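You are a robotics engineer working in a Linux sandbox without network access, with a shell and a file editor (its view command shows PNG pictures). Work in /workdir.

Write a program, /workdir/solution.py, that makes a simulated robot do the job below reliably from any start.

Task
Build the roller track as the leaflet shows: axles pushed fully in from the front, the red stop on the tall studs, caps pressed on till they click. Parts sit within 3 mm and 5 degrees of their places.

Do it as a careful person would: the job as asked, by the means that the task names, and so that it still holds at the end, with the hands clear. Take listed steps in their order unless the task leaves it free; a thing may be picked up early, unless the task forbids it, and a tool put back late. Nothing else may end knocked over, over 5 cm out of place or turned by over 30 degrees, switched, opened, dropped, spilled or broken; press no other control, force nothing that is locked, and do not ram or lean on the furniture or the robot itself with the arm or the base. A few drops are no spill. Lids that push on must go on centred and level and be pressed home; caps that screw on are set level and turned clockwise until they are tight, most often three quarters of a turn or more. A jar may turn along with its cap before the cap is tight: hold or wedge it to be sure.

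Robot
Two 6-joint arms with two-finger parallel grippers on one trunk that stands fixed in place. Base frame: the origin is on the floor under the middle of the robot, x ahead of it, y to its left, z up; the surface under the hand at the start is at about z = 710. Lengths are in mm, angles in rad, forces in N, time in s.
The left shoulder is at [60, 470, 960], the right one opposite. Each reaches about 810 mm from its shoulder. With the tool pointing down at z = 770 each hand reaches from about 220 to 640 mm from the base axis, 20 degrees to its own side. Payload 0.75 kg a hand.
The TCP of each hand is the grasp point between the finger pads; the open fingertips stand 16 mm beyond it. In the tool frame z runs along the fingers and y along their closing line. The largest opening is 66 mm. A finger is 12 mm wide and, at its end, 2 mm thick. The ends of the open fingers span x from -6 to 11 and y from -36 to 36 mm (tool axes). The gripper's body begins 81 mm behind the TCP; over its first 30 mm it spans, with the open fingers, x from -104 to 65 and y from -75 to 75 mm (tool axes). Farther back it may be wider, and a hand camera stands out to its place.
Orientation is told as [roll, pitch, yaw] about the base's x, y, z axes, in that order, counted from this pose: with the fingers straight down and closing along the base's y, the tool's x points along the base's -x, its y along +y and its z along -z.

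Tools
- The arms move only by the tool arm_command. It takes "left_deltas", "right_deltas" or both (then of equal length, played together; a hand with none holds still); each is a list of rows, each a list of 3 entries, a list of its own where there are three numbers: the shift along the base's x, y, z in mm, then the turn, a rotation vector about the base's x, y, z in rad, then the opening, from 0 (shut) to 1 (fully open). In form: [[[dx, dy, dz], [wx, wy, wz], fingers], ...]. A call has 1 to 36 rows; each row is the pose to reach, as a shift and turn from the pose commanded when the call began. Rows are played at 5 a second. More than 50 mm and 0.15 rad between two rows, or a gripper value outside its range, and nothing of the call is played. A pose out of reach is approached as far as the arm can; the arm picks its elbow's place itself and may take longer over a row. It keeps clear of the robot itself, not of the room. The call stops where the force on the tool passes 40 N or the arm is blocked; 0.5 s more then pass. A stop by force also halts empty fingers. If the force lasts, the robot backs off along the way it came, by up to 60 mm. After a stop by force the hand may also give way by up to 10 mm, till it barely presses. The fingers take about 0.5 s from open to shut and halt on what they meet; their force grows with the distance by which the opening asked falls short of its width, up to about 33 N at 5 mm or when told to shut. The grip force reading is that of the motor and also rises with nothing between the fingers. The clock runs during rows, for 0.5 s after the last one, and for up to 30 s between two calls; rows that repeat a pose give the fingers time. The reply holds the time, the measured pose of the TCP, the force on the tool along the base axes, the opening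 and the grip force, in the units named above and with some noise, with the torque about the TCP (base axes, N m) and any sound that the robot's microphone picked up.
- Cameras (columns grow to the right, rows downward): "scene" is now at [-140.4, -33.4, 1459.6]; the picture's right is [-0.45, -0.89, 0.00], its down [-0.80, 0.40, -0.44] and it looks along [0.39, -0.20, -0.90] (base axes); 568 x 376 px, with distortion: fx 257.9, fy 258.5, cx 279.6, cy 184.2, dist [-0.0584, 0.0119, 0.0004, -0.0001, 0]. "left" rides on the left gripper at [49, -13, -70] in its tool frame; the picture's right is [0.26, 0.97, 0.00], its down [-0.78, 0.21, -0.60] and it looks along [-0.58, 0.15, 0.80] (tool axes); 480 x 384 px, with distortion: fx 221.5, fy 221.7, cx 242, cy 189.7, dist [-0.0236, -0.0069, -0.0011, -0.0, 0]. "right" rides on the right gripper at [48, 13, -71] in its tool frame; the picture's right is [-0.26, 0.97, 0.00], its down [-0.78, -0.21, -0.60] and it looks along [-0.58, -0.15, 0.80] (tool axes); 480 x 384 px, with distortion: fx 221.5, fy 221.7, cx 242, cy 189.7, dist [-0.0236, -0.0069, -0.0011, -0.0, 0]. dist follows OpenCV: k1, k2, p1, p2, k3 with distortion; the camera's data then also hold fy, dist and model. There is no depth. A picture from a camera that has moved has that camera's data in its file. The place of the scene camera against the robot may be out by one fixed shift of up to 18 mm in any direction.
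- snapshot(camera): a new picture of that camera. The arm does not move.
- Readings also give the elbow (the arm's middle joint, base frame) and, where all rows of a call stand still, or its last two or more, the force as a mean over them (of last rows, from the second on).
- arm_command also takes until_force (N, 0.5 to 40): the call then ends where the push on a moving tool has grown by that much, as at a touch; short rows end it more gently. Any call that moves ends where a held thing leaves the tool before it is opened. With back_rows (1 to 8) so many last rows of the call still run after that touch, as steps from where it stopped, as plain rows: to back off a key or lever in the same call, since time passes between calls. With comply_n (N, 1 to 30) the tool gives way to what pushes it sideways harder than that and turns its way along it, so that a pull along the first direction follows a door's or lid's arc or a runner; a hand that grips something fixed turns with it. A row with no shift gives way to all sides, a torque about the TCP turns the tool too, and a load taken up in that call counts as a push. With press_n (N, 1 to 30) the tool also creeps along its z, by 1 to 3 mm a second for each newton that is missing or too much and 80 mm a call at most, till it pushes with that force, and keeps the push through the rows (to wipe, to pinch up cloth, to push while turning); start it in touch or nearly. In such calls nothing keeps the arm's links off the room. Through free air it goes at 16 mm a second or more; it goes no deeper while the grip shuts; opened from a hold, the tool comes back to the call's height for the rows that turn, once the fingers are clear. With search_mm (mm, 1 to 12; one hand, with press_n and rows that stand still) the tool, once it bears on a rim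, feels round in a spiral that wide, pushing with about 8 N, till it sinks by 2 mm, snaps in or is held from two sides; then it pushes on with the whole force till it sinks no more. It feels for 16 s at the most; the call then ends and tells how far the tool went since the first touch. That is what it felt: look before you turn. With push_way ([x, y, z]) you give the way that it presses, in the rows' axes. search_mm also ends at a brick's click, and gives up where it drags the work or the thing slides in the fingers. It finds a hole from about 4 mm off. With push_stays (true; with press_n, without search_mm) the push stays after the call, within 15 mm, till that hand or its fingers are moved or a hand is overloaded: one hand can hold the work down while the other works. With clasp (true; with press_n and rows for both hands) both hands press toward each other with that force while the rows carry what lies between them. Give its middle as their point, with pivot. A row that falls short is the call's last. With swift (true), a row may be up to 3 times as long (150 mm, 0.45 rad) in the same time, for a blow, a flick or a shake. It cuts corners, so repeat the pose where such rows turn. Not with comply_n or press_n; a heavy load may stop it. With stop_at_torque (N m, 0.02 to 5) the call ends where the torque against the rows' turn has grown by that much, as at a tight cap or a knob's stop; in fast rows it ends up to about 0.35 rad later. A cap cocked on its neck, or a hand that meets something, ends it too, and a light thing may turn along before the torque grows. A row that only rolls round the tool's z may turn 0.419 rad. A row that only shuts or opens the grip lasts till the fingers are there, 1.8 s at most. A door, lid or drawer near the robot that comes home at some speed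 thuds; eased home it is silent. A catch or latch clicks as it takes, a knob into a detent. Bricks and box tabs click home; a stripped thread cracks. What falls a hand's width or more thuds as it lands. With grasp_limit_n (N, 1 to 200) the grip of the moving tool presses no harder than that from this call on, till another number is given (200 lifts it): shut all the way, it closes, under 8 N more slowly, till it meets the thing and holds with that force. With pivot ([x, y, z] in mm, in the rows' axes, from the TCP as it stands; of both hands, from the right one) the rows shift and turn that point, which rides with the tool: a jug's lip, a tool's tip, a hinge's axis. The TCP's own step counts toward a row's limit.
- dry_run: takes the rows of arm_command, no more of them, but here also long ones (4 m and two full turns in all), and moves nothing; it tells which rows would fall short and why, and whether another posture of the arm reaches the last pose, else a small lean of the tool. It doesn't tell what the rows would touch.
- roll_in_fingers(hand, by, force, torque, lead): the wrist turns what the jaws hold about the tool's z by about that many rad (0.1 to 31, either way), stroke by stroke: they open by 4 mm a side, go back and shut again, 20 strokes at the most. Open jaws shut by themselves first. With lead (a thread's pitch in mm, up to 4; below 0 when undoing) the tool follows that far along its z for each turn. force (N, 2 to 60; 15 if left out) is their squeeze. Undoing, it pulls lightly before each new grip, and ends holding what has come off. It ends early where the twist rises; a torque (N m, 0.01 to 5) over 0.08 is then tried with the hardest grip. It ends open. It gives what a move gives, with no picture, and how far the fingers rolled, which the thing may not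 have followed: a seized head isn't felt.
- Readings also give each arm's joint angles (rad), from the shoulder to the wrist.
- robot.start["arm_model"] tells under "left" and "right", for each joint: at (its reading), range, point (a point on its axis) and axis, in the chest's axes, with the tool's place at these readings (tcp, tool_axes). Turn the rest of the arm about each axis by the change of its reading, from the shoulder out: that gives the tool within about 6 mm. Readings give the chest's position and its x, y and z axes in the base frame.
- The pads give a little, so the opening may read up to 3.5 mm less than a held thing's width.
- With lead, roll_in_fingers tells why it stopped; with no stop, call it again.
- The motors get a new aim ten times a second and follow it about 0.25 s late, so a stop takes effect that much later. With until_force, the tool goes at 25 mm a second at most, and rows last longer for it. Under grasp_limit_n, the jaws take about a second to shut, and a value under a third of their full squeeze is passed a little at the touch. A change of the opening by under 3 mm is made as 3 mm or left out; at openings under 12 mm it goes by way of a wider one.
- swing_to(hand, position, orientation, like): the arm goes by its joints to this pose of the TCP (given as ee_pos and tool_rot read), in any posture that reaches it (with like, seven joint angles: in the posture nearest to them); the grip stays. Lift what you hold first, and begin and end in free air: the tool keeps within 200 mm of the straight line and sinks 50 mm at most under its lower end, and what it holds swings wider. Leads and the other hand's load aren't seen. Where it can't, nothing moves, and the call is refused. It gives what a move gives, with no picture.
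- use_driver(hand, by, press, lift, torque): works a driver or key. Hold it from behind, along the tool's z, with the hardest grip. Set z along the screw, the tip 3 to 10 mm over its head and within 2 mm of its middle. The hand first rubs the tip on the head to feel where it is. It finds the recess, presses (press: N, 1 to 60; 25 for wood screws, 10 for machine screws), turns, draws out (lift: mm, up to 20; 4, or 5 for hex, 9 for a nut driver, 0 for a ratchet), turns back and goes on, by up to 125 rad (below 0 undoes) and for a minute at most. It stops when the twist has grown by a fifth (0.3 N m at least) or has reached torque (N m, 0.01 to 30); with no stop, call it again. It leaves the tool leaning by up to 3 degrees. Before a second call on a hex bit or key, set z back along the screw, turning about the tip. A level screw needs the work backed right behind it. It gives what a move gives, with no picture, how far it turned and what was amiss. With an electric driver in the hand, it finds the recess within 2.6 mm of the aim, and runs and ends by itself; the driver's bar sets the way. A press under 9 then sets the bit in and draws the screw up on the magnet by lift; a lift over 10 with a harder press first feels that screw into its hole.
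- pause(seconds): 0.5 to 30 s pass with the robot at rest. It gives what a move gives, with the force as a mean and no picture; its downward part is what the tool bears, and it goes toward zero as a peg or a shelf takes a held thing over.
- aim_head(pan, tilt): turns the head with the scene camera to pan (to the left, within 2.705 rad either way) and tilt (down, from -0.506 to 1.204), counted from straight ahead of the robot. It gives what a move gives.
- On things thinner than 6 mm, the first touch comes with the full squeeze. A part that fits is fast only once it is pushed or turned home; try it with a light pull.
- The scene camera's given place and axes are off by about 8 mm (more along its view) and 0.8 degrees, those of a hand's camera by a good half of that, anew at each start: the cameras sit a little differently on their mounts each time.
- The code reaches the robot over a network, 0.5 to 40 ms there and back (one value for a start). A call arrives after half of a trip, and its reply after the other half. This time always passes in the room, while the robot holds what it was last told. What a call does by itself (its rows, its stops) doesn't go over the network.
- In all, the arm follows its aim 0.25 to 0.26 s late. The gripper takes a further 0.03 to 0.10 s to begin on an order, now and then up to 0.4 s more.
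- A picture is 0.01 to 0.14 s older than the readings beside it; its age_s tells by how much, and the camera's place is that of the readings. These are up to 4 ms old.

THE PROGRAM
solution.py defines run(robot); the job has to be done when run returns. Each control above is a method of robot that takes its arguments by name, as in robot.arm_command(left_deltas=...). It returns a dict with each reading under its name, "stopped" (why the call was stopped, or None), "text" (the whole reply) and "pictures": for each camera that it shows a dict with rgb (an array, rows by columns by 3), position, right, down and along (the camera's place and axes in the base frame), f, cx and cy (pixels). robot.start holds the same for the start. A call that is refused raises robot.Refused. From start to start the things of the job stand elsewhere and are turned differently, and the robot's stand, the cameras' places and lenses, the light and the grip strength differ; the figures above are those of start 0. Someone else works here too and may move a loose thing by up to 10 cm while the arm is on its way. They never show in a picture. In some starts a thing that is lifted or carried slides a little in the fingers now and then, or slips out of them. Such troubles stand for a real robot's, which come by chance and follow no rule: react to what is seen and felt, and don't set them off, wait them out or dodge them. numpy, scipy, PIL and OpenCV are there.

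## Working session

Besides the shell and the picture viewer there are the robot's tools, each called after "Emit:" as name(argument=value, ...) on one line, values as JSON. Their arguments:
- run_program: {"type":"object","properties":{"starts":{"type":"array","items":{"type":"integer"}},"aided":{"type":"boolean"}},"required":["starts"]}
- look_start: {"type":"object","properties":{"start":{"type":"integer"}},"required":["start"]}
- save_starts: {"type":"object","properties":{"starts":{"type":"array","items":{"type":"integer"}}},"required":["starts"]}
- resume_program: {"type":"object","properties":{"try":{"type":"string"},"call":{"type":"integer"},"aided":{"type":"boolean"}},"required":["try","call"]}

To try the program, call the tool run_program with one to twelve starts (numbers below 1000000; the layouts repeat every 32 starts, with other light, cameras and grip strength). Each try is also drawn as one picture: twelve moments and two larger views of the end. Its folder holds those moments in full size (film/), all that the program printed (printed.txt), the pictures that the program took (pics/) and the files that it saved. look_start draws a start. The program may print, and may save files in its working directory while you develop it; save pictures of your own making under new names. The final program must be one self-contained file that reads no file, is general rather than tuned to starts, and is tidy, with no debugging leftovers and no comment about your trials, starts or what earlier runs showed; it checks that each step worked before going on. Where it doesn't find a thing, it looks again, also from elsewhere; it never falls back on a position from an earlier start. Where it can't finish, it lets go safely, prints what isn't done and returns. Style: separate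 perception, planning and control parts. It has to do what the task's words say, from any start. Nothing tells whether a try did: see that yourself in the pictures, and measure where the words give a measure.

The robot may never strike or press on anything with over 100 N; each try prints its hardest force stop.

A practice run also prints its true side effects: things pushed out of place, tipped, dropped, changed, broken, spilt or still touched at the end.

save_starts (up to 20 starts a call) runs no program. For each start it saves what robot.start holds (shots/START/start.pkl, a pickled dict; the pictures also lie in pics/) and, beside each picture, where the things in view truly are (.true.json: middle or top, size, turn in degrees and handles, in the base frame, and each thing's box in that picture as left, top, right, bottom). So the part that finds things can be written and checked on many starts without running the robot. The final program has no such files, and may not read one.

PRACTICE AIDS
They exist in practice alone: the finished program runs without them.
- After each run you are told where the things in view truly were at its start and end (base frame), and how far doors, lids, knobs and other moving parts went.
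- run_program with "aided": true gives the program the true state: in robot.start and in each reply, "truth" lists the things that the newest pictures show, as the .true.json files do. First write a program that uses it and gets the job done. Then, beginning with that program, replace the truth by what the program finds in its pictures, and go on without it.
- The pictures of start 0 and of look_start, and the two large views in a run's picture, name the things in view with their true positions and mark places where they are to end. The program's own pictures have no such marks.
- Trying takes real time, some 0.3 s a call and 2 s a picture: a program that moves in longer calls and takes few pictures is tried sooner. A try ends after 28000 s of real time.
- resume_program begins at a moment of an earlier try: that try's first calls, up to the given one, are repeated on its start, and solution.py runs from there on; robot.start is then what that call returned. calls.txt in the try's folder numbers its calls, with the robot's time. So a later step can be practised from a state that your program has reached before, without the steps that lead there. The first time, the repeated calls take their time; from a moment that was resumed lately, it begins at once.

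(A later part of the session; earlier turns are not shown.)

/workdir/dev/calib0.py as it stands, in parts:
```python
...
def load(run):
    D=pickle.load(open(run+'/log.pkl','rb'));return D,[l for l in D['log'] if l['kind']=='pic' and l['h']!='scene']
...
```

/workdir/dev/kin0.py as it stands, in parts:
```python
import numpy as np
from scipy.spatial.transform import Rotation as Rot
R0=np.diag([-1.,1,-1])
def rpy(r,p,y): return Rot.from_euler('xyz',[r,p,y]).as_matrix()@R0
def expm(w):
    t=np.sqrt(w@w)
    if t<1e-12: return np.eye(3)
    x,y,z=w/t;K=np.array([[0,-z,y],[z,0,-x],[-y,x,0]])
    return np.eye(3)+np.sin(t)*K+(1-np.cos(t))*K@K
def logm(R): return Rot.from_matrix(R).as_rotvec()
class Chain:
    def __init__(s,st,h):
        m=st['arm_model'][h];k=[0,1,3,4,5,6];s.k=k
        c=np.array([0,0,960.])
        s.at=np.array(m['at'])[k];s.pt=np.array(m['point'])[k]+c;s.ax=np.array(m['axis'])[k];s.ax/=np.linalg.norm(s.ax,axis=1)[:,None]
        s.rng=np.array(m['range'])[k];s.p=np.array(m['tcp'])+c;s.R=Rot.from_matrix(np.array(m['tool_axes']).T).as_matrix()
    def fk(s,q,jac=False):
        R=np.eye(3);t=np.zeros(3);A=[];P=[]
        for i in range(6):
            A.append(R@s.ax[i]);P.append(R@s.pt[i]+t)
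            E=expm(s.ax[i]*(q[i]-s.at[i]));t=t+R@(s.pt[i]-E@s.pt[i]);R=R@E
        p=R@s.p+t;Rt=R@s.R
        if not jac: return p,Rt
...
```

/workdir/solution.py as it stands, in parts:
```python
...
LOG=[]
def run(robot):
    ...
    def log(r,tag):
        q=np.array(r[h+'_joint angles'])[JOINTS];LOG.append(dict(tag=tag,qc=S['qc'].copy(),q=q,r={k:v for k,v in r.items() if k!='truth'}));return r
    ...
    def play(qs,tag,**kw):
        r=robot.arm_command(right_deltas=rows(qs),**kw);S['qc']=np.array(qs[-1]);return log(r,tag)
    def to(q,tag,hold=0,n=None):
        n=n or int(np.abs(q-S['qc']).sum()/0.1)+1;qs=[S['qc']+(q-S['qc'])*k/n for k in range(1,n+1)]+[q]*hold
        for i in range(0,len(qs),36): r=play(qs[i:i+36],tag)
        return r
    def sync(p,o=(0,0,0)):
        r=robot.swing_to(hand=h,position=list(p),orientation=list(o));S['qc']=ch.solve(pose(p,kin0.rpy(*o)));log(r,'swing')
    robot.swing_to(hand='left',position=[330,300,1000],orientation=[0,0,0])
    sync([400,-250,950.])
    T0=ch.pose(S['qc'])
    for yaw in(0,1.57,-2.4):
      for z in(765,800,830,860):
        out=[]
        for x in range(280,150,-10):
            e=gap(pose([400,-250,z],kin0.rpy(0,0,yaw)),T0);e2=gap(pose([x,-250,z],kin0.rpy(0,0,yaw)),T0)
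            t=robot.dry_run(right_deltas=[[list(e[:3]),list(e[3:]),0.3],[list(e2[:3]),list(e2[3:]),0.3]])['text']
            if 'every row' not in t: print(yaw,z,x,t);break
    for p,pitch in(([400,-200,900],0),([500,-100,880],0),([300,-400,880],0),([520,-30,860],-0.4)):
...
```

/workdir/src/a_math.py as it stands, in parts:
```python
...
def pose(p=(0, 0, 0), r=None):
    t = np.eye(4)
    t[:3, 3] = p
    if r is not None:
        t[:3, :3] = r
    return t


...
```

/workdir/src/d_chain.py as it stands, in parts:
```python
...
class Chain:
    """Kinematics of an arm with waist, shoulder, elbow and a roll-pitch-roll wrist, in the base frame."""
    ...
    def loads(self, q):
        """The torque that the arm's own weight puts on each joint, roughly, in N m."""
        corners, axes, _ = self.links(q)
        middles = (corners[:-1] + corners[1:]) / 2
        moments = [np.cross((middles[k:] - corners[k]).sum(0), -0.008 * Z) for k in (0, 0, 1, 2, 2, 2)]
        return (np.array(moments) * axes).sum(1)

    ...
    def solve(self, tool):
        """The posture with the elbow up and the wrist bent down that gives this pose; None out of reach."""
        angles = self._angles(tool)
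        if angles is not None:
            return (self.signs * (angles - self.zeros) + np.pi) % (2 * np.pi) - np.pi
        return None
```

```bash
cd /workdir; cat > tmp/an8b.py <<'E'
import sys,pickle;sys.path[:0]=['/workdir/src','/workdir/dev']
from d_chain import *
np.set_printoptions(precision=1,suppress=True,linewidth=200)
D=pickle.load(open(f'runs/008_start12/log.pkl','rb'));L=[l for l in D['log'] if l['tag']!='pic'];ch=Chain(D['start']['arm_model']['right'],np.array([0,0,960.]))
idx=[i for i,l in enumerate(L) if l['tag']=='big']
f=lambda v:' '.join('%4.0f'%x for x in v*1e3)
for b in(0,1):
  for i in range(idx[b*10],idx[b*10]+30):
    l=L[i];print('%-6s'%l['tag'],'dc',f(l['qc']-L[i-1]['qc']),' dq',f(l['q']-L[i-1]['q']),' e',f(l['qc']-l['q']),l['r']['right_contact_force'],round(l['r']['time']-L[i-1]['r']['time'],1))
  print()
E
python tmp/an8b.py
```

```text
big    dc  -15   35   20   30  -30  -30  dq  -10   38   -2   27  -21  -22  e   -2   -2    4    1   -8   -6 [-0.5, 1.2, 1.6] 0.9
wait   dc    0    0    0    0    0    0  dq    0    0    0    0    0    0  e   -2   -2    4    1   -8   -6 [-0.1, -0.6, 2.0] 1.0
small  dc   -3    3    3    3   -3   -3  dq    0    2    7    0  -10    0  e   -5   -1   -0    4   -1   -9 [0.8, 1.1, 2.0] 0.7
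small  dc   -3    3    3    3   -3   -3  dq   -4    5    2    5    0   -4  e   -4   -3    1    2   -4   -8 [-2.0, -1.2, 0.0] 0.7
small  dc   -3    3    3    3   -3   -3  dq   -3    5    0    0    0   -3  e   -4   -5    4    5   -7   -8 [0.5, -0.3, 2.1] 0.7
big    dc   39   -9  -49  -69   69    9  dq   31    0  -31  -61   54    0  e    4  -14  -14   -3    8    1 [-2.8, -2.6, -0.4] 1.0
wait   dc    0    0    0    0    0    0  dq    0    0   -2   -2    2    2  e    4  -14  -12   -1    6   -1 [-2.8, -1.8, -0.8] 1.0
small  dc    3    3   -3   -3    3   -3  dq    4    0   -5   -3    5    0  e    3  -11  -10   -1    4   -4 [-3.7, -3.7, -0.7] 0.7
small  dc    3    3   -3   -3    3   -3  dq    2    0   -4    0    7   -2  e    4   -8   -9   -4   -0   -5 [-3.9, -3.1, 0.2] 0.8
small  dc    3    3   -3   -3    3   -3  dq    3    0   -2   -4    0   -7  e    4   -5  -10   -3    3   -1 [-5.0, -3.8, -1.4] 0.7
big    dc  -39   -9    9    9   -9   69  dq  -30    2   -1    4    0   66  e   -5  -16   -0    2   -6    2 [0.4, 0.8, 0.8] 0.9
wait   dc    0    0    0    0    0    0  dq   -1    0    0    0    0    0  e   -4  -16   -0    2   -6    2 [0.5, 0.2, 0.2] 1.1
small  dc   -3    3   -3   -3    3    3  dq   -2    0    0   -4   -2    4  e   -5  -13   -3    3   -1    1 [-1.1, -0.6, 0.4] 0.7
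small  dc   -3    3   -3   -3    3    3  dq   -5    0    0    0    6    1  e   -3  -10   -6   -0   -4    3 [-3.9, -2.4, -0.2] 0.7
small  dc   -3    3   -3   -3    3    3  dq   -2    0    0   -2    0    2  e   -4   -7   -9   -1   -1    4 [-3.2, -2.2, -0.2] 0.7
big    dc    9  -79   49   69   -9   -9  dq    7  -45   38   63   -7   -2  e   -2  -41    2    5   -3   -3 [5.8, 4.0, -1.4] 1.1
wait   dc    0    0    0    0    0    0  dq    0    0    0    4    0    0  e   -2  -41    2    1   -3   -3 [4.6, 3.1, -1.2] 1.0
small  dc   -3   -3    3    3    3    3  dq   -2   -2    2    1    0    2  e   -3  -42    3    3   -0   -2 [4.5, 3.3, -0.4] 0.8
small  dc   -3   -3    3    3    3    3  dq   -2   -4    2    0    1    0  e   -4  -41    4    6    2    1 [5.9, 3.7, -1.0] 0.7
small  dc   -3   -3    3    3    3    3  dq   -5   -5    7    6    6    0  e   -2  -39   -0    3   -1    4 [4.9, 4.4, -0.9] 0.7
big    dc   39    9  -49   -9  -69  -69  dq   37   -2  -37   -7  -60  -59  e   -0  -28  -12    1  -10   -6 [-0.2, -1.1, -2.3] 0.9
wait   dc    0    0    0    0    0    0  dq    0    0   -2   -2   -2    0  e   -0  -28  -10    3   -8   -6 [-0.3, -0.5, -0.6] 1.0
small  dc    3   -3   -3    3   -3   -3  dq    2   -1   -2    7   -3   -5  e    1  -30  -11   -1   -8   -4 [-0.8, -0.4, -1.8] 0.7
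small  dc    3   -3   -3    3   -3   -3  dq    3    0    0    0   -5    0  e    1  -33  -14    2   -6   -7 [0.4, 0.1, -2.3] 0.8
small  dc    3   -3   -3    3   -3   -3  dq    4    0   -3    0   -2    0  e   -0  -36  -14    5   -7  -10 [0.5, -0.3, -2.1] 0.7
big    dc  -39    9   49  -69    9    9  dq  -32    0   30  -63    3   -2  e   -7  -27    5   -1   -1    1 [2.6, 2.4, -0.1] 0.9
wait   dc    0    0    0    0    0    0  dq   -2    0    1   -2    0    0  e   -5  -27    4    1   -1    1 [3.2, 2.9, -0.4] 1.0
small  dc   -3   -3    3   -3   -3   -3  dq   -7    0    0    0    0    0  e   -1  -30    7   -2   -4   -2 [2.2, 1.9, -0.3] 0.7
small  dc   -3   -3    3   -3   -3   -3  dq   -1    0    7   -1   -3    0  e   -3  -33    3   -4   -4   -5 [4.8, 4.0, 0.4] 0.7
small  dc   -3   -3    3   -3   -3   -3  dq   -5    0    0   -2    0   -4  e   -1  -36    6   -5   -7   -4 [1.3, 1.8, -0.3] 0.8

big    dc  -15   35  -20  -30  -30   30  dq  -12   35  -23  -26  -19   23  e   -2   -3  -20   -1   -0    2 [-7.9, -6.8, -1.6] 0.9
wait   dc    0    0    0    0    0    0  dq    0    0    0    0    0    0  e   -2   -3  -20   -1   -0    2 [-7.1, -6.2, 0.2] 1.1
small  dc   -3    3   -3   -3   -3    3  dq   -2   10  -18   -2    0    2  e   -3  -10   -5   -2   -3    3 [-9.9, -7.7, -1.1] 0.8
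small  dc   -3    3   -3   -3   -3    3  dq   -3    7   -5   -3   -5    2  e   -3  -14   -3   -2   -1    4 [2.7, 2.4, 1.3] 0.9
small  dc   -3    3   -3   -3   -3    3  dq   -4    2   -3   -4    3    1  e   -2  -13   -3   -1   -7    6 [-10.7, -6.7, -0.8] 0.7
big    dc    9   -9    9   69   69   -9  dq    7   -2    5   61   61    2  e   -0  -20    1    7    1   -5 [2.5, 2.1, 1.1] 0.9
wait   dc    0    0    0    0    0    0  dq    0    0    3    2    0    0  e   -0  -20   -2    5    1   -5 [4.3, 3.8, 1.5] 1.0
small  dc   -3    3   -3    3    3    3  dq    0    0    0    5    7    0  e   -3  -17   -5    3   -3   -2 [-7.9, -5.5, -1.3] 0.8
small  dc   -3    3   -3    3    3    3  dq    0    2    0    0    0    2  e   -6  -16   -8    6   -0   -1 [-5.5, -5.4, -0.5] 0.7
small  dc   -3    3   -3    3    3    3  dq   -5    0   -5    6    4    2  e   -4  -13   -6    3   -1    0 [-2.4, -1.2, 1.2] 0.7
big    dc    9  -79   49   -9   -9  -69  dq    0  -37   39    0  -13  -62  e    5  -55    4   -6    3   -7 [10.2, 7.7, -0.7] 0.9
wait   dc    0    0    0    0    0    0  dq    0    0    1    0    0    0  e    5  -55    3   -6    3   -7 [9.9, 8.0, -0.8] 1.0
small  dc   -3   -3    3    3    3   -3  dq    0   -3    4    0    0   -1  e    2  -55    2   -3    6   -9 [7.9, 7.4, -1.1] 0.7
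small  dc   -3   -3    3    3    3   -3  dq    0   -2    2    0    2   -7  e   -1  -56    3   -0    7   -5 [9.1, 7.8, -1.0] 0.7
small  dc   -3   -3    3    3    3   -3  dq    0   -9   14    0    4    0  e   -4  -50   -8    3    6   -8 [0.8, 0.4, -2.6] 0.8
big    dc    9    9  -49   -9   -9   69  dq    3    0  -53   -4    3   56  e    2  -41   -4   -2   -6    5 [-3.0, -2.6, -1.7] 0.9
wait   dc    0    0    0    0    0    0  dq    0    0    0    0    0    1  e    2  -41   -4   -2   -6    4 [-2.2, -2.5, -1.4] 1.0
small  dc   -3   -3   -3    3    3    3  dq    0   -1   -2    0    0    6  e   -1  -43   -5    1   -3    1 [-2.7, -2.9, -2.0] 0.7
small  dc   -3   -3   -3    3    3    3  dq   -1    0   -5    5    2    0  e   -3  -46   -3   -1   -2    4 [-1.9, -1.6, -2.2] 0.7
small  dc   -3   -3   -3    3    3    3  dq   -2    0   -9    0    9    3  e   -4  -49    3    2   -8    4 [-2.2, -2.3, -3.1] 0.8
big    dc    9   79   49  -69  -69   -9  dq    2   24   77  -66  -86    2  e    3    6  -25   -1    9   -7 [-3.2, -2.7, 1.7] 1.0
wait   dc    0    0    0    0    0    0  dq    1    3    0    0    0    0  e    2    3  -25   -1    9   -7 [-6.2, -5.0, -0.5] 1.0
small  dc   -3    3    3   -3   -3    3  dq    0    2    0    0   -5   -5  e   -1    4  -22   -4   11    1 [1.6, 0.8, 1.0] 0.7
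small  dc   -3    3    3   -3   -3    3  dq   -1   11    0   -3    0    1  e   -3   -4  -19   -4    8    3 [-6.8, -5.6, -0.4] 0.7
small  dc   -3    3    3   -3   -3    3  dq   -4    0    6    0   -5    0  e   -2   -1  -22   -7   10    6 [2.7, 2.5, 1.9] 0.8
big    dc   39   -9   -9   69   69   -9  dq   33    3  -25   59   76    0  e    4  -13   -6    3    3   -3 [-8.8, -7.3, 0.8] 0.9
wait   dc    0    0    0    0    0    0  dq    0    0   -2    2    0    0  e    4  -13   -4    1    3   -3 [-8.6, -7.8, -0.6] 1.0
small  dc    3    3    3    3    3    3  dq    2    4    0    5    4   -1  e    5  -14   -1   -1    2    1 [-8.3, -5.5, -0.4] 0.7
small  dc    3    3    3    3    3    3  dq    4    3    6    3    2    1  e    4  -14   -4   -1    3    3 [-7.3, -6.7, 0.0] 0.7
small  dc    3    3    3    3    3    3  dq    3    2    0    0    1    2  e    4  -13   -1    2    5    4 [2.0, 2.8, 1.8] 0.7
```

```bash
cd /workdir; python - <<'E'
s=open('solution.py').read()
s=s[:s.index("    T0=ch.pose(S['qc'])")]+'''
    f=lambda v:' '.join('%4.0f'%x for x in v*1e3)
    def show(tag):
        l=LOG[-1];print('%-6s'%tag,'c',f(l['qc']-q0),' q',f(l['q']-q0),' e',f(l['qc']-l['q']),l['r']['right_contact_force'],round(l['r']['time']-LOG[-2]['r']['time'],1))
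    q0=ch.solve(pose([500,-100,880],kin0.rpy(0,0,0)));to(q0,'arrive',1);show('arr')
    for i in range(5): to(q0,'zero');show('zero')
    for j,st_,n in((5,.004,8),(2,.003,14),(4,.003,12),(0,.002,10)):
        for rep in range(2 if j in(2,4) else 1):
            for k in range(1,n+1): to(q0+np.eye(6)[j]*k*st_,'ramp');show('j%d'%j)
            to(q0-np.eye(6)[j]*0.03,'back');to(q0,'back');show('back')
    pickle.dump(dict(log=LOG,start=st),open('log.pkl','wb'))
    print('.'*1500)
'''
open('solution.py','w').write(s)
E
```

```text
(no output)
```

Emit:
run_program(starts=[12], aided=true)

```text
start 12: the program ran to its end; ended at 71 s after 90 calls; force stops 0; side effects: none; picture: runs/009_start12/film.png
truly, at the start (base frame, mm): blue side rail middle [308.0, -155.0, 743.0], turned -90.0 degrees; blue side rail middle [356.0, -155.0, 743.0], turned -90.0 degrees; orange roller middle [339.0, 161.0, 737.0], turned -90.0 degrees; headed axle middle [354.0, -370.0, 734.0], turned -90.0 degrees; orange roller middle [339.0, 103.0, 737.0], turned -90.0 degrees; headed axle middle [354.0, -420.0, 734.0], turned -90.0 degrees; orange roller middle [339.0, 45.0, 737.0], turned -90.0 degrees; headed axle middle [354.0, -470.0, 734.0], turned -90.0 degrees; orange roller middle [451.0, 161.0, 737.0], turned -90.0 degrees; headed axle middle [506.0, -370.0, 734.0], turned -90.0 degrees; orange roller middle [451.0, 103.0, 737.0], turned -90.0 degrees; headed axle middle [506.0, -420.0, 734.0], turned -90.0 degrees; orange roller middle [451.0, 45.0, 737.0], turned -90.0 degrees; headed axle middle [506.0, -470.0, 734.0], turned -90.0 degrees; red end stop middle [571.0, -155.0, 733.0], turned -90.0 degrees; yellow stud cap middle [549.0, 165.0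, 730.0], turned -90.0 degrees
truly, at the end (base frame, mm): blue side rail middle [308.0, -155.0, 743.0], turned -90.0 degrees; blue side rail middle [356.0, -155.0, 743.0], turned -90.0 degrees; orange roller middle [339.0, 161.0, 737.0], turned -90.0 degrees; headed axle middle [354.0, -370.0, 734.0], turned -90.0 degrees; orange roller middle [339.0, 103.0, 737.0], turned -90.0 degrees; headed axle middle [354.0, -420.0, 734.0], turned -90.0 degrees; orange roller middle [339.0, 45.0, 737.0], turned -90.0 degrees; headed axle middle [354.0, -470.0, 734.0], turned -90.0 degrees; orange roller middle [451.0, 161.0, 737.0], turned -90.0 degrees; headed axle middle [506.0, -370.0, 734.0], turned -90.0 degrees; orange roller middle [451.0, 103.0, 737.0], turned -90.0 degrees; headed axle middle [506.0, -420.0, 734.0], turned -90.0 degrees; orange roller middle [451.0, 45.0, 737.0], turned -90.0 degrees; headed axle middle [506.0, -470.0, 734.0], turned -90.0 degrees; red end stop middle [571.0, -155.0, 733.0], turned -90.0 degrees; yellow stud cap middle [549.0, 165.0, 730.0], turned -90.0 degrees
    0    0    0    0  q    6   20    5   -1   -1    4  e    2  -20   -5    1    1   -4 [-7.5, -7.1, -1.9] 0.7
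j0     c   10    0    0    0    0    0  q    8   20    5   -1    1    4  e    2  -20   -5    1   -1   -4 [-6.2, -4.8, -1.5] 0.7
j0     c   12    0    0    0    0    0  q   10   20    3    1    1    4  e    2  -20   -3   -1   -1   -4 [-6.0, -4.7, -1.1] 0.7
j0     c   14    0    0    0    0    0  q   13   20    3    1    1    4  e    1  -20   -3   -1   -1   -4 [-4.9, -5.4, -0.2] 0.8
j0     c   16    0    0    0    0    0  q   17   20   -4    1    6    4  e   -1  -20    4   -1   -6   -4 [-2.5, -2.7, -0.5] 0.8
j0     c   18    0    0    0    0    0  q   17   20   -4    1    6    4  e    1  -20    4   -1   -6   -4 [2.4, 1.2, 1.6] 0.7
j0     c   20    0    0    0    0    0  q   20   20    2    1    3    4  e   -0  -20   -2   -1   -3   -4 [4.6, 3.6, 1.4] 0.7
back   c    0    0    0    0    0    0  q   -3   22   -9    1    6    2  e    3  -22    9   -1   -6   -2 [-2.0, -1.8, 1.6] 0.8
............................................................................................................................................................................................................................................................................................................................................................................................................................................................................................................................................................................................................................................................................................................................................................................................................................................................................................................................................................................................................................................................................................................................................................................................................................................................................................................................................................................................................................................................................................................................................................
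```

```bash
cd /workdir; head -n -1 runs/009_start12/printed.txt | cut -c1-110
```

```text
arr    c    0    0    0    0    0    0  q   -4    5   17    2   -9   -3  e    4   -5  -17   -2    9    3 [-9.3
zero   c    0    0    0    0    0    0  q   -4    5   17    2   -9   -3  e    4   -5  -17   -2    9    3 [-8.8
zero   c    0    0    0    0    0    0  q   -4    5   16    2   -9   -3  e    4   -5  -16   -2    9    3 [-7.7
zero   c    0    0    0    0    0    0  q   -4    5   16    2   -9   -3  e    4   -5  -16   -2    9    3 [-8.1
zero   c    0    0    0    0    0    0  q   -4    5   16    2   -9   -3  e    4   -5  -16   -2    9    3 [-6.5
zero   c    0    0    0    0    0    0  q   -4    6   16    2   -9   -3  e    4   -6  -16   -2    9    3 [-7.2
j5     c    0    0    0    0    0    4  q   -4    6   14    2   -9   -3  e    4   -6  -14   -2    9    7 [-7.5
j5     c    0    0    0    0    0    8  q   -4   10    5    2   -1    4  e    4  -10   -5   -2    1    4 [-9.5
j5     c    0    0    0    0    0   12  q   -4   10    5    2   -1    5  e    4  -10   -5   -2    1    7 [-8.1
j5     c    0    0    0    0    0   16  q   -4   15   -5    2    8   12  e    4  -15    5   -2   -8    4 [-8.7
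j5     c    0    0    0    0    0   20  q   -4   17   -5    2    8   12  e    4  -17    5   -2   -8    8 [-8.6
j5     c    0    0    0    0    0   24  q   -1   17   -5   -1    8   21  e    1  -17    5    1   -8    3 [-2.1
j5     c    0    0    0    0    0   28  q   -1   17   -5   -1    8   21  e    1  -17    5    1   -8    7 [-2.2
j5     c    0    0    0    0    0   32  q   -1   17   10   -1   -4   28  e    1  -17  -10    1    4    4 [2.6,
back   c    0    0    0    0    0    0  q   -1   17    9   -1   -2   -3  e    1  -17   -9    1    2    3 [-5.9
j2     c    0    0    3    0    0    0  q   -1   17   19   -1   -8   -3  e    1  -17  -16    1    8    3 [5.7,
j2     c    0    0    6    0    0    0  q   -1   17   19   -1   -4   -3  e    1  -17  -13    1    4    3 [-6.8
j2     c    0    0    9    0    0    0  q   -1   17   24   -1   -8   -3  e    1  -17  -15    1    8    3 [5.0,
j2     c    0    0   12    0    0    0  q   -1   17   24   -1   -6   -3  e    1  -17  -12    1    6    3 [0.3,
j2     c    0    0   15    0    0    0  q   -1   17   35   -1   -9   -3  e    1  -17  -20    1    9    3 [1.1,
j2     c    0    0   18    0    0    0  q   -1   17   33   -1   -4   -3  e    1  -17  -15    1    4    3 [-6.6
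j2     c    0    0   21    0    0    0  q   -1   17   33   -1   -4   -3  e    1  -17  -12    1    4    3 [-1.0
j2     c    0    0   24    0    0    0  q   -1   17   33   -1   -4   -3  e    1  -17   -9    1    4    3 [4.3,
j2     c    0    0   27    0    0    0  q   -1   17   33   -1   -4   -3  e    1  -17   -6    1    4    3 [0.0,
j2     c    0    0   30    0    0    0  q   -1   17   33   -1   -2   -3  e    1  -17   -3    1    2    3 [-5.2
j2     c    0    0   33    0    0    0  q   -1   18   23   -1    8   -3  e    1  -18   10    1   -8    3 [2.5,
j2     c    0    0   36    0    0    0  q   -1   18   33   -1    1   -3  e    1  -18    3    1   -1    3 [3.1,
j2     c    0    0   39    0    0    0  q   -1   18   54   -1  -11   -3  e    1  -18  -15    1   11    3 [5.2,
j2     c    0    0   42    0    0    0  q   -1   18   54   -1  -11   -3  e    1  -18  -12    1   11    3 [-1.1
back   c    0    0    0    0    0    0  q   -1   18    5   -1   -4   -3  e    1  -18   -5    1    4    3 [-2.8
j2     c    0    0    3    0    0    0  q   -1   18    2   -1    3   -3  e    1  -18    1    1   -3    3 [-7.0
j2     c    0    0    6    0    0    0  q   -1   18    9   -1   -2   -3  e    1  -18   -3    1    2    3 [4.5,
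j2     c    0    0    9    0    0    0  q   -1   18   14   -1   -8   -3  e    1  -18   -5    1    8    3 [4.6,
j2     c    0    0   12    0    0    0  q   -1   20    7   -1    5   -3  e    1  -20    5    1   -5    3 [-3.0
j2     c    0    0   15    0    0    0  q   -1   20    7   -1    5   -3  e    1  -20    8    1   -5    3 [1.3,
j2     c    0    0   18    0    0    0  q   -1   20   14   -1    3   -3  e    1  -20    4    1   -3    3 [4.6,
j2     c    0    0   21    0    0    0  q    1   20   24   -1   -6   -3  e   -1  -20   -3    1    6    3 [4.3,
j2     c    0    0   24    0    0    0  q    1   20   24   -1    5   -3  e   -1  -20   -0    1   -5    3 [-6.2
j2     c    0    0   27    0    0    0  q    1   20   24   -1    5   -3  e   -1  -20    3    1   -5    3 [-4.6
j2     c    0    0   30    0    0    0  q    1   20   37   -1   -4   -3  e   -1  -20   -7    1    4    3 [4.8,
j2     c    0    0   33    0    0    0  q    1   20   49   -1  -11   -3  e   -1  -20  -16    1   11    3 [5.6,
j2     c    0    0   36    0    0    0  q    1   20   49   -1   -9   -3  e   -1  -20  -13    1    9    3 [-4.2
j2     c    0    0   39    0    0    0  q    1   20   49   -1   -9   -3  e   -1  -20  -10    1    9    3 [2.2,
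j2     c    0    0   42    0    0    0  q    1   20   56   -1   -9   -0  e   -1  -20  -14    1    9    0 [5.3,
back   c    0    0    0    0    0    0  q    1   20  -16    1    8    2  e   -1  -20   16   -1   -8   -2 [-2.8
j4     c    0    0    0    0    3    0  q    1   20   -9    1    6    2  e   -1  -20    9   -1   -3   -2 [3.6,
j4     c    0    0    0    0    6    0  q    1   20   14    1   -4    2  e   -1  -20  -14   -1   10   -2 [0.7,
j4     c    0    0    0    0    9    0  q    1   20   14    1   -2    2  e   -1  -20  -14   -1   11   -2 [-0.1
j4     c    0    0    0    0   12    0  q    1   20   14    1   -2    2  e   -1  -20  -14   -1   14   -2 [-0.8
j4     c    0    0    0    0   15    0  q    1   20    5   -3   13    2  e   -1  -20   -5    3    2   -2 [-7.0
j4     c    0    0    0    0   18    0  q    1   20    5   -3   13    2  e   -1  -20   -5    3    5   -2 [0.0,
j4     c    0    0    0    0   21    0  q    1   20   16   -3   10    2  e   -1  -20  -16    3   11   -2 [-4.0
j4     c    0    0    0    0   24    0  q    1   20   12   -3   15    2  e   -1  -20  -12    3    9   -2 [1.6,
j4     c    0    0    0    0   27    0  q    1   20   12   -3   20    2  e   -1  -20  -12    3    7   -2 [-7.8
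j4     c    0    0    0    0   30    0  q    1   20   10   -3   24    2  e   -1  -20  -10    3    6   -2 [-6.7
j4     c    0    0    0    0   33    0  q    1   20   10   -3   26    2  e   -1  -20  -10    3    7   -2 [-0.3
j4     c    0    0    0    0   36    0  q    1   20   16   -3   26    2  e   -1  -20  -16    3   10   -2 [5.3,
back   c    0    0    0    0    0    0  q    1   20   12    1   -6    2  e   -1  -20  -12   -1    6   -2 [-3.4
j4     c    0    0    0    0    3    0  q    1   20   12    1   -6    2  e   -1  -20  -12   -1    9   -2 [2.4,
j4     c    0    0    0    0    6    0  q    1   20   12    1   -6    2  e   -1  -20  -12   -1   12   -2 [4.1,
j4     c    0    0    0    0    9    0  q    1   20   12   -3    5    2  e   -1  -20  -12    3    4   -2 [-7.0
j4     c    0    0    0    0   12    0  q    1   20    9   -3    8    4  e   -1  -20   -9    3    4   -4 [-5.8
j4     c    0    0    0    0   15    0  q    1   20    9   -3    8    4  e   -1  -20   -9    3    7   -4 [-2.5
j4     c    0    0    0    0   18    0  q    1   20   16   -3    8    4  e   -1  -20  -16    3   10   -4 [-6.4
j4     c    0    0    0    0   21    0  q    1   20   12   -3   12    4  e   -1  -20  -12    3    9   -4 [-4.6
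j4     c    0    0    0    0   24    0  q    3   20   12   -3   17    4  e   -3  -20  -12    3    7   -4 [-7.3
j4     c    0    0    0    0   27    0  q    3   20   10   -3   22    4  e   -3  -20  -10    3    5   -4 [-7.3
j4     c    0    0    0    0   30    0  q    3   20   10   -3   22    4  e   -3  -20  -10    3    8   -4 [2.3,
j4     c    0    0    0    0   33    0  q    3   20   10   -3   22    4  e   -3  -20  -10    3   11   -4 [1.5,
j4     c    0    0    0    0   36    0  q    3   20   21   -3   26    4  e   -3  -20  -21    3   10   -4 [-4.2
back   c    0    0    0    0    0    0  q    3   20   24   -1  -16    4  e   -3  -20  -24    1   16   -4 [-2.7
j0     c    2    0    0    0    0    0  q    3   20   23   -1  -11    4  e   -1  -20  -23    1   11   -4 [-4.0
j0     c    4    0    0    0    0    0  q    3   20   19   -1  -11    4  e    1  -20  -19    1   11   -4 [-7.2
j0     c    6    0    0    0    0    0  q    3   20   17   -1  -11    4  e    3  -20  -17    1   11   -4 [-3.8
j0     c    8    0    0    0    0    0  q    6   20    5   -1   -1    4  e    2  -20   -5    1    1   -4 [-7.5
j0     c   10    0    0    0    0    0  q    8   20    5   -1    1    4  e    2  -20   -5    1   -1   -4 [-6.2
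j0     c   12    0    0    0    0    0  q   10   20    3    1    1    4  e    2  -20   -3   -1   -1   -4 [-6.0
j0     c   14    0    0    0    0    0  q   13   20    3    1    1    4  e    1  -20   -3   -1   -1   -4 [-4.9
j0     c   16    0    0    0    0    0  q   17   20   -4    1    6    4  e   -1  -20    4   -1   -6   -4 [-2.5
j0     c   18    0    0    0    0    0  q   17   20   -4    1    6    4  e    1  -20    4   -1   -6   -4 [2.4,
j0     c   20    0    0    0    0    0  q   20   20    2    1    3    4  e   -0  -20   -2   -1   -3   -4 [4.6,
back   c    0    0    0    0    0    0  q   -3   22   -9    1    6    2  e    3  -22    9   -1   -6   -2 [-2.0
```

```bash
cd /workdir
python - <<'E'
s=open('solution.py').read()
s=s[:s.index("    q0=ch.solve(pose([500,-100,880]")]+'''
    from scipy.spatial.transform import Rotation as Rot
    def swing(q):
        T=ch.pose(q);r=robot.swing_to(hand=h,position=list(T[:3,3]),orientation=list(Rot.from_matrix(T[:3,:3]@kin0.R0).as_euler('xyz')));S['qc']=q;log(r,'swing')
    q0=ch.solve(pose([500,-100,880],kin0.rpy(0,0,0)));to(q0,'arrive',1);show('arr')
    for i in range(8): to(q0+np.eye(6)[5]*1e-4*(i+1),'tiny');show('tiny')
    for i in range(8): swing(q0+np.eye(6)[5]*4e-3*(i+1));show('sw5')
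    for i in list(range(10))+list(range(10,-1,-1)): swing(q0+np.eye(6)[2]*3e-3*i);show('sw2')
    for i in range(8): to(q0+np.eye(6)[5]*4e-3*(i+1),'t');play([q0+np.eye(6)[5]*4e-3*(i+1.5)],'comply',comply_n=30);show('comply')
    def cart(tag): print(tag,LOG[-1]['r']['time'],LOG[-1]['r']['right_ee_pos'],LOG[-1]['r']['right_contact_force'],LOG[-1]['r']['stopped'])
    at=lambda z:ch.solve(pose([500,-100,z],kin0.rpy(0,0,0)))
    swing(at(930));to(at(900),'x');cart('rows')
    for z in range(897,860,-3): to(at(z),'x');cart('rows')
    swing(at(930));swing(at(900));cart('swing')
    for z in range(897,860,-3): swing(at(z));cart('swing')
    swing(at(930));swing(at(900));cart('press')
    for n in(1,1,1,1,1,1,2,2,3): play([S['qc']]*n,'p',press_n=3,push_way=[0,0,-1]);cart('press%d'%n)
    print(LOG[-1]['r']['text'][-300:])
    pickle.dump(dict(log=LOG,start=st),open('log.pkl','wb'))
    print(' '*1500)
'''
open('solution.py','w').write(s)
E
```

```text
(no output)
```

Emit:
run_program(starts=[12], aided=true)

```text
start 12: the program ran to its end; ended at 78 s after 97 calls; force stops 0; side effects: none; picture: runs/010_start12/film.png
truly, at the start (base frame, mm): blue side rail middle [308.0, -155.0, 743.0], turned -90.0 degrees; blue side rail middle [356.0, -155.0, 743.0], turned -90.0 degrees; orange roller middle [339.0, 161.0, 737.0], turned -90.0 degrees; headed axle middle [354.0, -370.0, 734.0], turned -90.0 degrees; orange roller middle [339.0, 103.0, 737.0], turned -90.0 degrees; headed axle middle [354.0, -420.0, 734.0], turned -90.0 degrees; orange roller middle [339.0, 45.0, 737.0], turned -90.0 degrees; headed axle middle [354.0, -470.0, 734.0], turned -90.0 degrees; orange roller middle [451.0, 161.0, 737.0], turned -90.0 degrees; headed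 axle middle [506.0, -370.0, 734.0], turned -90.0 degrees; orange roller middle [451.0, 103.0, 737.0], turned -90.0 degrees; headed axle middle [506.0, -420.0, 734.0], turned -90.0 degrees; orange roller middle [451.0, 45.0, 737.0], turned -90.0 degrees; headed axle middle [506.0, -470.0, 734.0], turned -90.0 degrees; red end stop middle [571.0, -155.0, 733.0], turned -90.0 degrees; yellow stud cap middle [549.0, 165.0, 730.0], turned -90.0 degrees
truly, at the end (base frame, mm): blue side rail middle [308.0, -155.0, 743.0], turned -90.0 degrees; blue side rail middle [356.0, -155.0, 743.0], turned -90.0 degrees; orange roller middle [339.0, 161.0, 737.0], turned -90.0 degrees; headed axle middle [354.0, -370.0, 734.0], turned -90.0 degrees; orange roller middle [339.0, 103.0, 737.0], turned -90.0 degrees; headed axle middle [354.0, -420.0, 734.0], turned -90.0 degrees; orange roller middle [339.0, 45.0, 737.0], turned -90.0 degrees; headed axle middle [354.0, -470.0, 734.0], turned -90.0 degrees; orange roller middle [451.0, 161.0, 737.0], turned -90.0 degrees; headed axle middle [506.0, -370.0, 734.0], turned -90.0 degrees; orange roller middle [451.0, 103.0, 737.0], turned -90.0 degrees; headed axle middle [506.0, -420.0, 734.0], turned -90.0 degrees; orange roller middle [451.0, 45.0, 737.0], turned -90.0 degrees; headed axle middle [506.0, -470.0, 734.0], turned -90.0 degrees; red end stop middle [571.0, -155.0, 733.0], turned -90.0 degrees; yellow stud cap middle [549.0, 165.0, 730.0], turned -90.0 degrees
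856.6] [3.1, 2.2, 1.2] None
swing 68.1 [498.7, -101.0, 855.3] [2.9, 3.1, 2.3] None
swing 68.8 [498.0, -101.6, 851.6] [3.5, 2.0, 1.6] None
press 70.7 [497.7, -102.2, 883.0] [5.9, 5.2, 1.0] None
press1 71.4 [498.1, -101.8, 881.9] [5.8, 4.8, 1.6] None
press1 72.1 [497.7, -101.9, 879.7] [6.0, 5.6, 1.5] None
press1 72.8 [497.9, -101.9, 878.9] [6.5, 5.2, 1.6] None
press1 73.5 [497.1, -102.4, 874.8] [2.5, 3.7, -0.1] None
press1 74.3 [497.3, -102.2, 874.8] [4.2, 3.0, 1.2] None
press1 75.0 [497.5, -102.1, 874.8] [2.2, 2.7, 0.0] None
press2 75.9 [497.8, -101.8, 870.1] [5.1, 4.0, 1.3] None
press2 76.8 [497.4, -101.9, 866.6] [2.4, 2.5, 1.2] None
press3 77.9 [497.4, -102.1, 858.8] [4.7, 5.0, 1.3] None
ight_joint angles: [0.698, 0.949, 0.0, 0.714, 0.002, 1.508, 0.698]
right_elbow: [272.9, -290.9, 1086.1]
right joints allow a turn about the tool's z of: [2.269, -3.665]
chest position: [-0.1, -0.1, 960.1]
chest axes: [[1.0, 0.0, 0.0], [0.0, 1.0, 0.0], [0.0, 0.0, 1.0]]
head pan, tilt: [-0.086, 1.108]
```

```bash
cd /workdir; head -n -1 runs/010_start12/printed.txt | sed 's/ q .* e / e /'
```

```text
arr    c    0    0    0    0    0    0  e    4   -1  -24   -2   13    3 [-8.8, -7.8, -1.5] 5.3
tiny   c    0    0    0    0    0    0  e    4   -5  -17   -2    9    3 [-9.3, -7.9, -1.2] 0.7
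tiny   c    0    0    0    0    0    0  e    3   -5  -16   -2    9    3 [-7.7, -6.1, -0.7] 0.7
tiny   c    0    0    0    0    0    0  e    1   -5  -16   -2    9    3 [-0.8, -1.0, 0.3] 0.7
tiny   c    0    0    0    0    0    0  e    1   -6  -16   -2    9    3 [-6.3, -6.2, -0.3] 0.8
tiny   c    0    0    0    0    0    0  e    1   -6  -16   -2    9    3 [-6.2, -5.3, -0.4] 0.7
tiny   c    0    0    0    0    0    1  e    1   -6  -16   -2    9    3 [-7.0, -5.8, -0.7] 0.7
tiny   c    0    0    0    0    0    1  e    1   -6  -14   -2    9    3 [-5.9, -5.7, 0.1] 0.7
tiny   c    0    0    0    0    0    1  e    1   -6  -14   -2    9    3 [-6.3, -5.6, -0.8] 0.7
sw5    c    0    0    0    0    0    4  e    1   -6  -14   -2    9    6 [-5.7, -4.3, 0.3] 0.7
sw5    c    0    0    0    0    0    8  e    1   -6  -14   -2    4    3 [-9.6, -6.9, -0.9] 0.8
sw5    c    0    0    0    0    0   12  e    1   -6  -12   -2    4    7 [-8.0, -5.6, -1.7] 0.7
sw5    c    0    0    0    0    0   16  e    1  -11   -3   -2   -5    5 [-8.8, -8.5, -1.3] 0.7
sw5    c    0    0    0    0    0   20  e    1  -11   -3   -2   -5    9 [-8.5, -7.5, -0.5] 0.7
sw5    c    0    0    0    0    0   24  e    1  -11   -3    1   -5    6 [-1.7, -2.4, 0.8] 0.7
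sw5    c    0    0    0    0    0   28  e    1  -11  -12    1    8    3 [4.1, 3.8, 0.7] 0.8
sw5    c    0    0    0    0    0   32  e    1  -13  -14    1    8    6 [4.1, 2.5, 1.6] 0.7
sw2    c    0    0    0    0    0    0  e    1  -13   -3   -4   -1   -2 [-8.1, -7.7, -2.0] 0.7
sw2    c    0    0    3    0    0    0  e    1  -13   -2   -4   -1   -2 [3.1, 3.6, 1.3] 0.7
sw2    c    0    0    6    0    0    0  e    1  -13   -6   -4    2   -2 [-5.8, -4.6, -0.8] 0.8
sw2    c    0    0    9    0    0    0  e    1  -13   -3   -4    2   -2 [0.8, 1.6, 0.7] 0.7
sw2    c    0    0   12    0    0    0  e    1  -13  -11   -4    8   -2 [2.9, 3.5, 2.2] 0.7
sw2    c    0    0   15    0    0    0  e    1  -13   -4   -1   -1   -2 [-8.8, -6.5, -0.4] 0.7
sw2    c    0    0   18    0    0    0  e    1  -13   -3   -1   -1   -2 [3.1, 3.0, 1.4] 0.7
sw2    c    0    0   21    0    0    0  e    1  -13   -2   -1    1   -2 [3.3, 2.2, 2.9] 0.7
sw2    c    0    0   24    0    0    0  e    1  -13   -2   -1    1   -2 [3.5, 2.5, 0.6] 0.8
sw2    c    0    0   27    0    0    0  e    1  -13   -3   -1    2   -2 [-3.4, -2.5, 0.5] 0.7
sw2    c    0    0   30    0    0    0  e    1  -13   -3   -1    2   -2 [3.1, 2.5, 0.9] 0.7
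sw2    c    0    0   27    0    0    0  e    1  -13   -6   -1    2   -2 [-3.8, -2.9, 0.6] 0.7
sw2    c    0    0   24    0    0    0  e    1  -15   -2   -1   -5   -2 [-7.5, -7.6, -0.8] 0.7
sw2    c    0    0   21    0    0    0  e    1  -15   -5   -1   -3   -2 [1.5, 1.4, 1.4] 0.7
sw2    c    0    0   18    0    0    0  e    1  -15   -3   -1   -5   -2 [-8.7, -7.4, -0.8] 0.8
sw2    c    0    0   15    0    0    0  e    1  -15   -6   -1   -1   -2 [1.0, 1.0, 0.5] 0.7
sw2    c    0    0   12    0    0    0  e    1  -15   -4   -1   -3   -2 [-8.8, -7.3, -1.2] 0.7
sw2    c    0    0    9    0    0    0  e    1  -15   -7   -1   -3   -2 [-7.9, -6.5, -1.5] 0.7
sw2    c    0    0    6    0    0    0  e    1  -15   -3   -1   -6   -2 [-8.4, -7.3, -0.4] 0.7
sw2    c    0    0    3    0    0    0  e    1  -15   -6   -1   -3   -2 [-7.8, -6.5, -0.6] 0.7
sw2    c    0    0    0    0    0    0  e    1  -15   -5   -1   -5   -2 [-8.7, -6.8, -0.5] 0.8
comply c    0    0    0    0    0    6  e    1  -17   -3   -1   -5    4 [-7.0, -6.8, -0.3] 0.7
comply c    0    0    0    0    0   10  e    1  -17   -3   -1   -5    1 [-1.5, -1.2, 0.7] 0.7
comply c    0    0    0    0    0   14  e    1  -17   -3   -1   -5    5 [-3.2, -3.5, 0.2] 0.7
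comply c    0    0    0    0    0   18  e    1  -17   -3   -1   -5    4 [-3.2, -3.0, 0.9] 0.7
comply c    0    0    0    0    0   22  e    1  -17   -2   -1   -5    8 [-2.0, -2.0, 0.6] 0.8
comply c    0    0    0    0    0   26  e    1  -17   -2   -1   -5    7 [-2.0, -1.5, -0.3] 0.7
comply c    0    0    0    0    0   30  e    1  -17    5   -1   -8    5 [-8.1, -7.9, -0.8] 0.7
comply c    0    0    0    0    0   34  e    1  -18    5   -1   -8    9 [0.3, -0.2, 0.7] 0.8
rows 47.8 [498.0, -101.5, 885.1] [4.7, 5.7, 1.2] None
rows 48.5 [497.8, -102.0, 880.5] [5.2, 5.8, 1.7] None
rows 49.2 [497.3, -102.3, 877.1] [6.6, 6.0, 0.9] None
rows 50.0 [497.1, -102.5, 874.3] [6.2, 5.6, 1.2] None
rows 50.7 [496.7, -102.4, 871.4] [4.5, 3.1, 0.6] None
rows 51.4 [497.7, -101.8, 871.4] [5.7, 3.6, 1.6] None
rows 52.1 [496.3, -102.8, 863.6] [6.0, 5.4, 0.9] None
rows 52.8 [496.3, -102.8, 863.3] [-2.3, -2.3, 0.3] None
rows 53.7 [497.7, -102.1, 863.2] [-1.0, -0.8, 0.9] None
rows 54.4 [498.7, -101.0, 862.4] [3.9, 3.4, 1.8] None
rows 55.1 [498.5, -101.4, 859.8] [0.7, 0.7, 1.8] None
rows 56.0 [497.6, -102.0, 854.2] [2.2, 2.7, 0.5] None
rows 56.7 [498.0, -101.6, 853.0] [4.2, 3.0, -0.1] None
rows 57.5 [497.8, -101.9, 850.8] [4.0, 3.2, 0.9] None
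swing 59.3 [497.9, -101.9, 883.7] [4.8, 5.3, 0.6] None
swing 60.0 [498.0, -102.0, 880.3] [6.8, 4.4, 1.2] None
swing 60.8 [497.7, -102.4, 877.2] [6.1, 6.0, 1.0] None
swing 61.5 [497.8, -102.0, 874.3] [6.9, 4.3, 0.9] None
swing 62.2 [497.2, -102.3, 870.3] [3.5, 2.5, -0.4] None
swing 63.0 [498.0, -102.0, 870.0] [6.1, 4.4, 1.7] None
swing 63.7 [497.1, -102.4, 865.5] [5.7, 3.5, 1.0] None
swing 64.4 [497.9, -101.7, 864.8] [4.8, 5.2, 1.0] None
swing 65.2 [497.4, -102.0, 861.9] [0.4, -0.2, 0.5] None
swing 65.9 [498.3, -101.5, 861.4] [3.8, 3.8, 2.3] None
swing 66.6 [497.3, -102.1, 856.8] [3.2, 2.8, -0.1] None
swing 67.3 [498.3, -101.4, 856.6] [3.1, 2.2, 1.2] None
swing 68.1 [498.7, -101.0, 855.3] [2.9, 3.1, 2.3] None
swing 68.8 [498.0, -101.6, 851.6] [3.5, 2.0, 1.6] None
press 70.7 [497.7, -102.2, 883.0] [5.9, 5.2, 1.0] None
press1 71.4 [498.1, -101.8, 881.9] [5.8, 4.8, 1.6] None
press1 72.1 [497.7, -101.9, 879.7] [6.0, 5.6, 1.5] None
press1 72.8 [497.9, -101.9, 878.9] [6.5, 5.2, 1.6] None
press1 73.5 [497.1, -102.4, 874.8] [2.5, 3.7, -0.1] None
press1 74.3 [497.3, -102.2, 874.8] [4.2, 3.0, 1.2] None
press1 75.0 [497.5, -102.1, 874.8] [2.2, 2.7, 0.0] None
press2 75.9 [497.8, -101.8, 870.1] [5.1, 4.0, 1.3] None
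press2 76.8 [497.4, -101.9, 866.6] [2.4, 2.5, 1.2] None
press3 77.9 [497.4, -102.1, 858.8] [4.7, 5.0, 1.3] None
ight_joint angles: [0.698, 0.949, 0.0, 0.714, 0.002, 1.508, 0.698]
right_elbow: [272.9, -290.9, 1086.1]
right joints allow a turn about the tool's z of: [2.269, -3.665]
chest position: [-0.1, -0.1, 960.1]
chest axes: [[1.0, 0.0, 0.0], [0.0, 1.0, 0.0], [0.0, 0.0, 1.0]]
head pan, tilt: [-0.086, 1.108]
```

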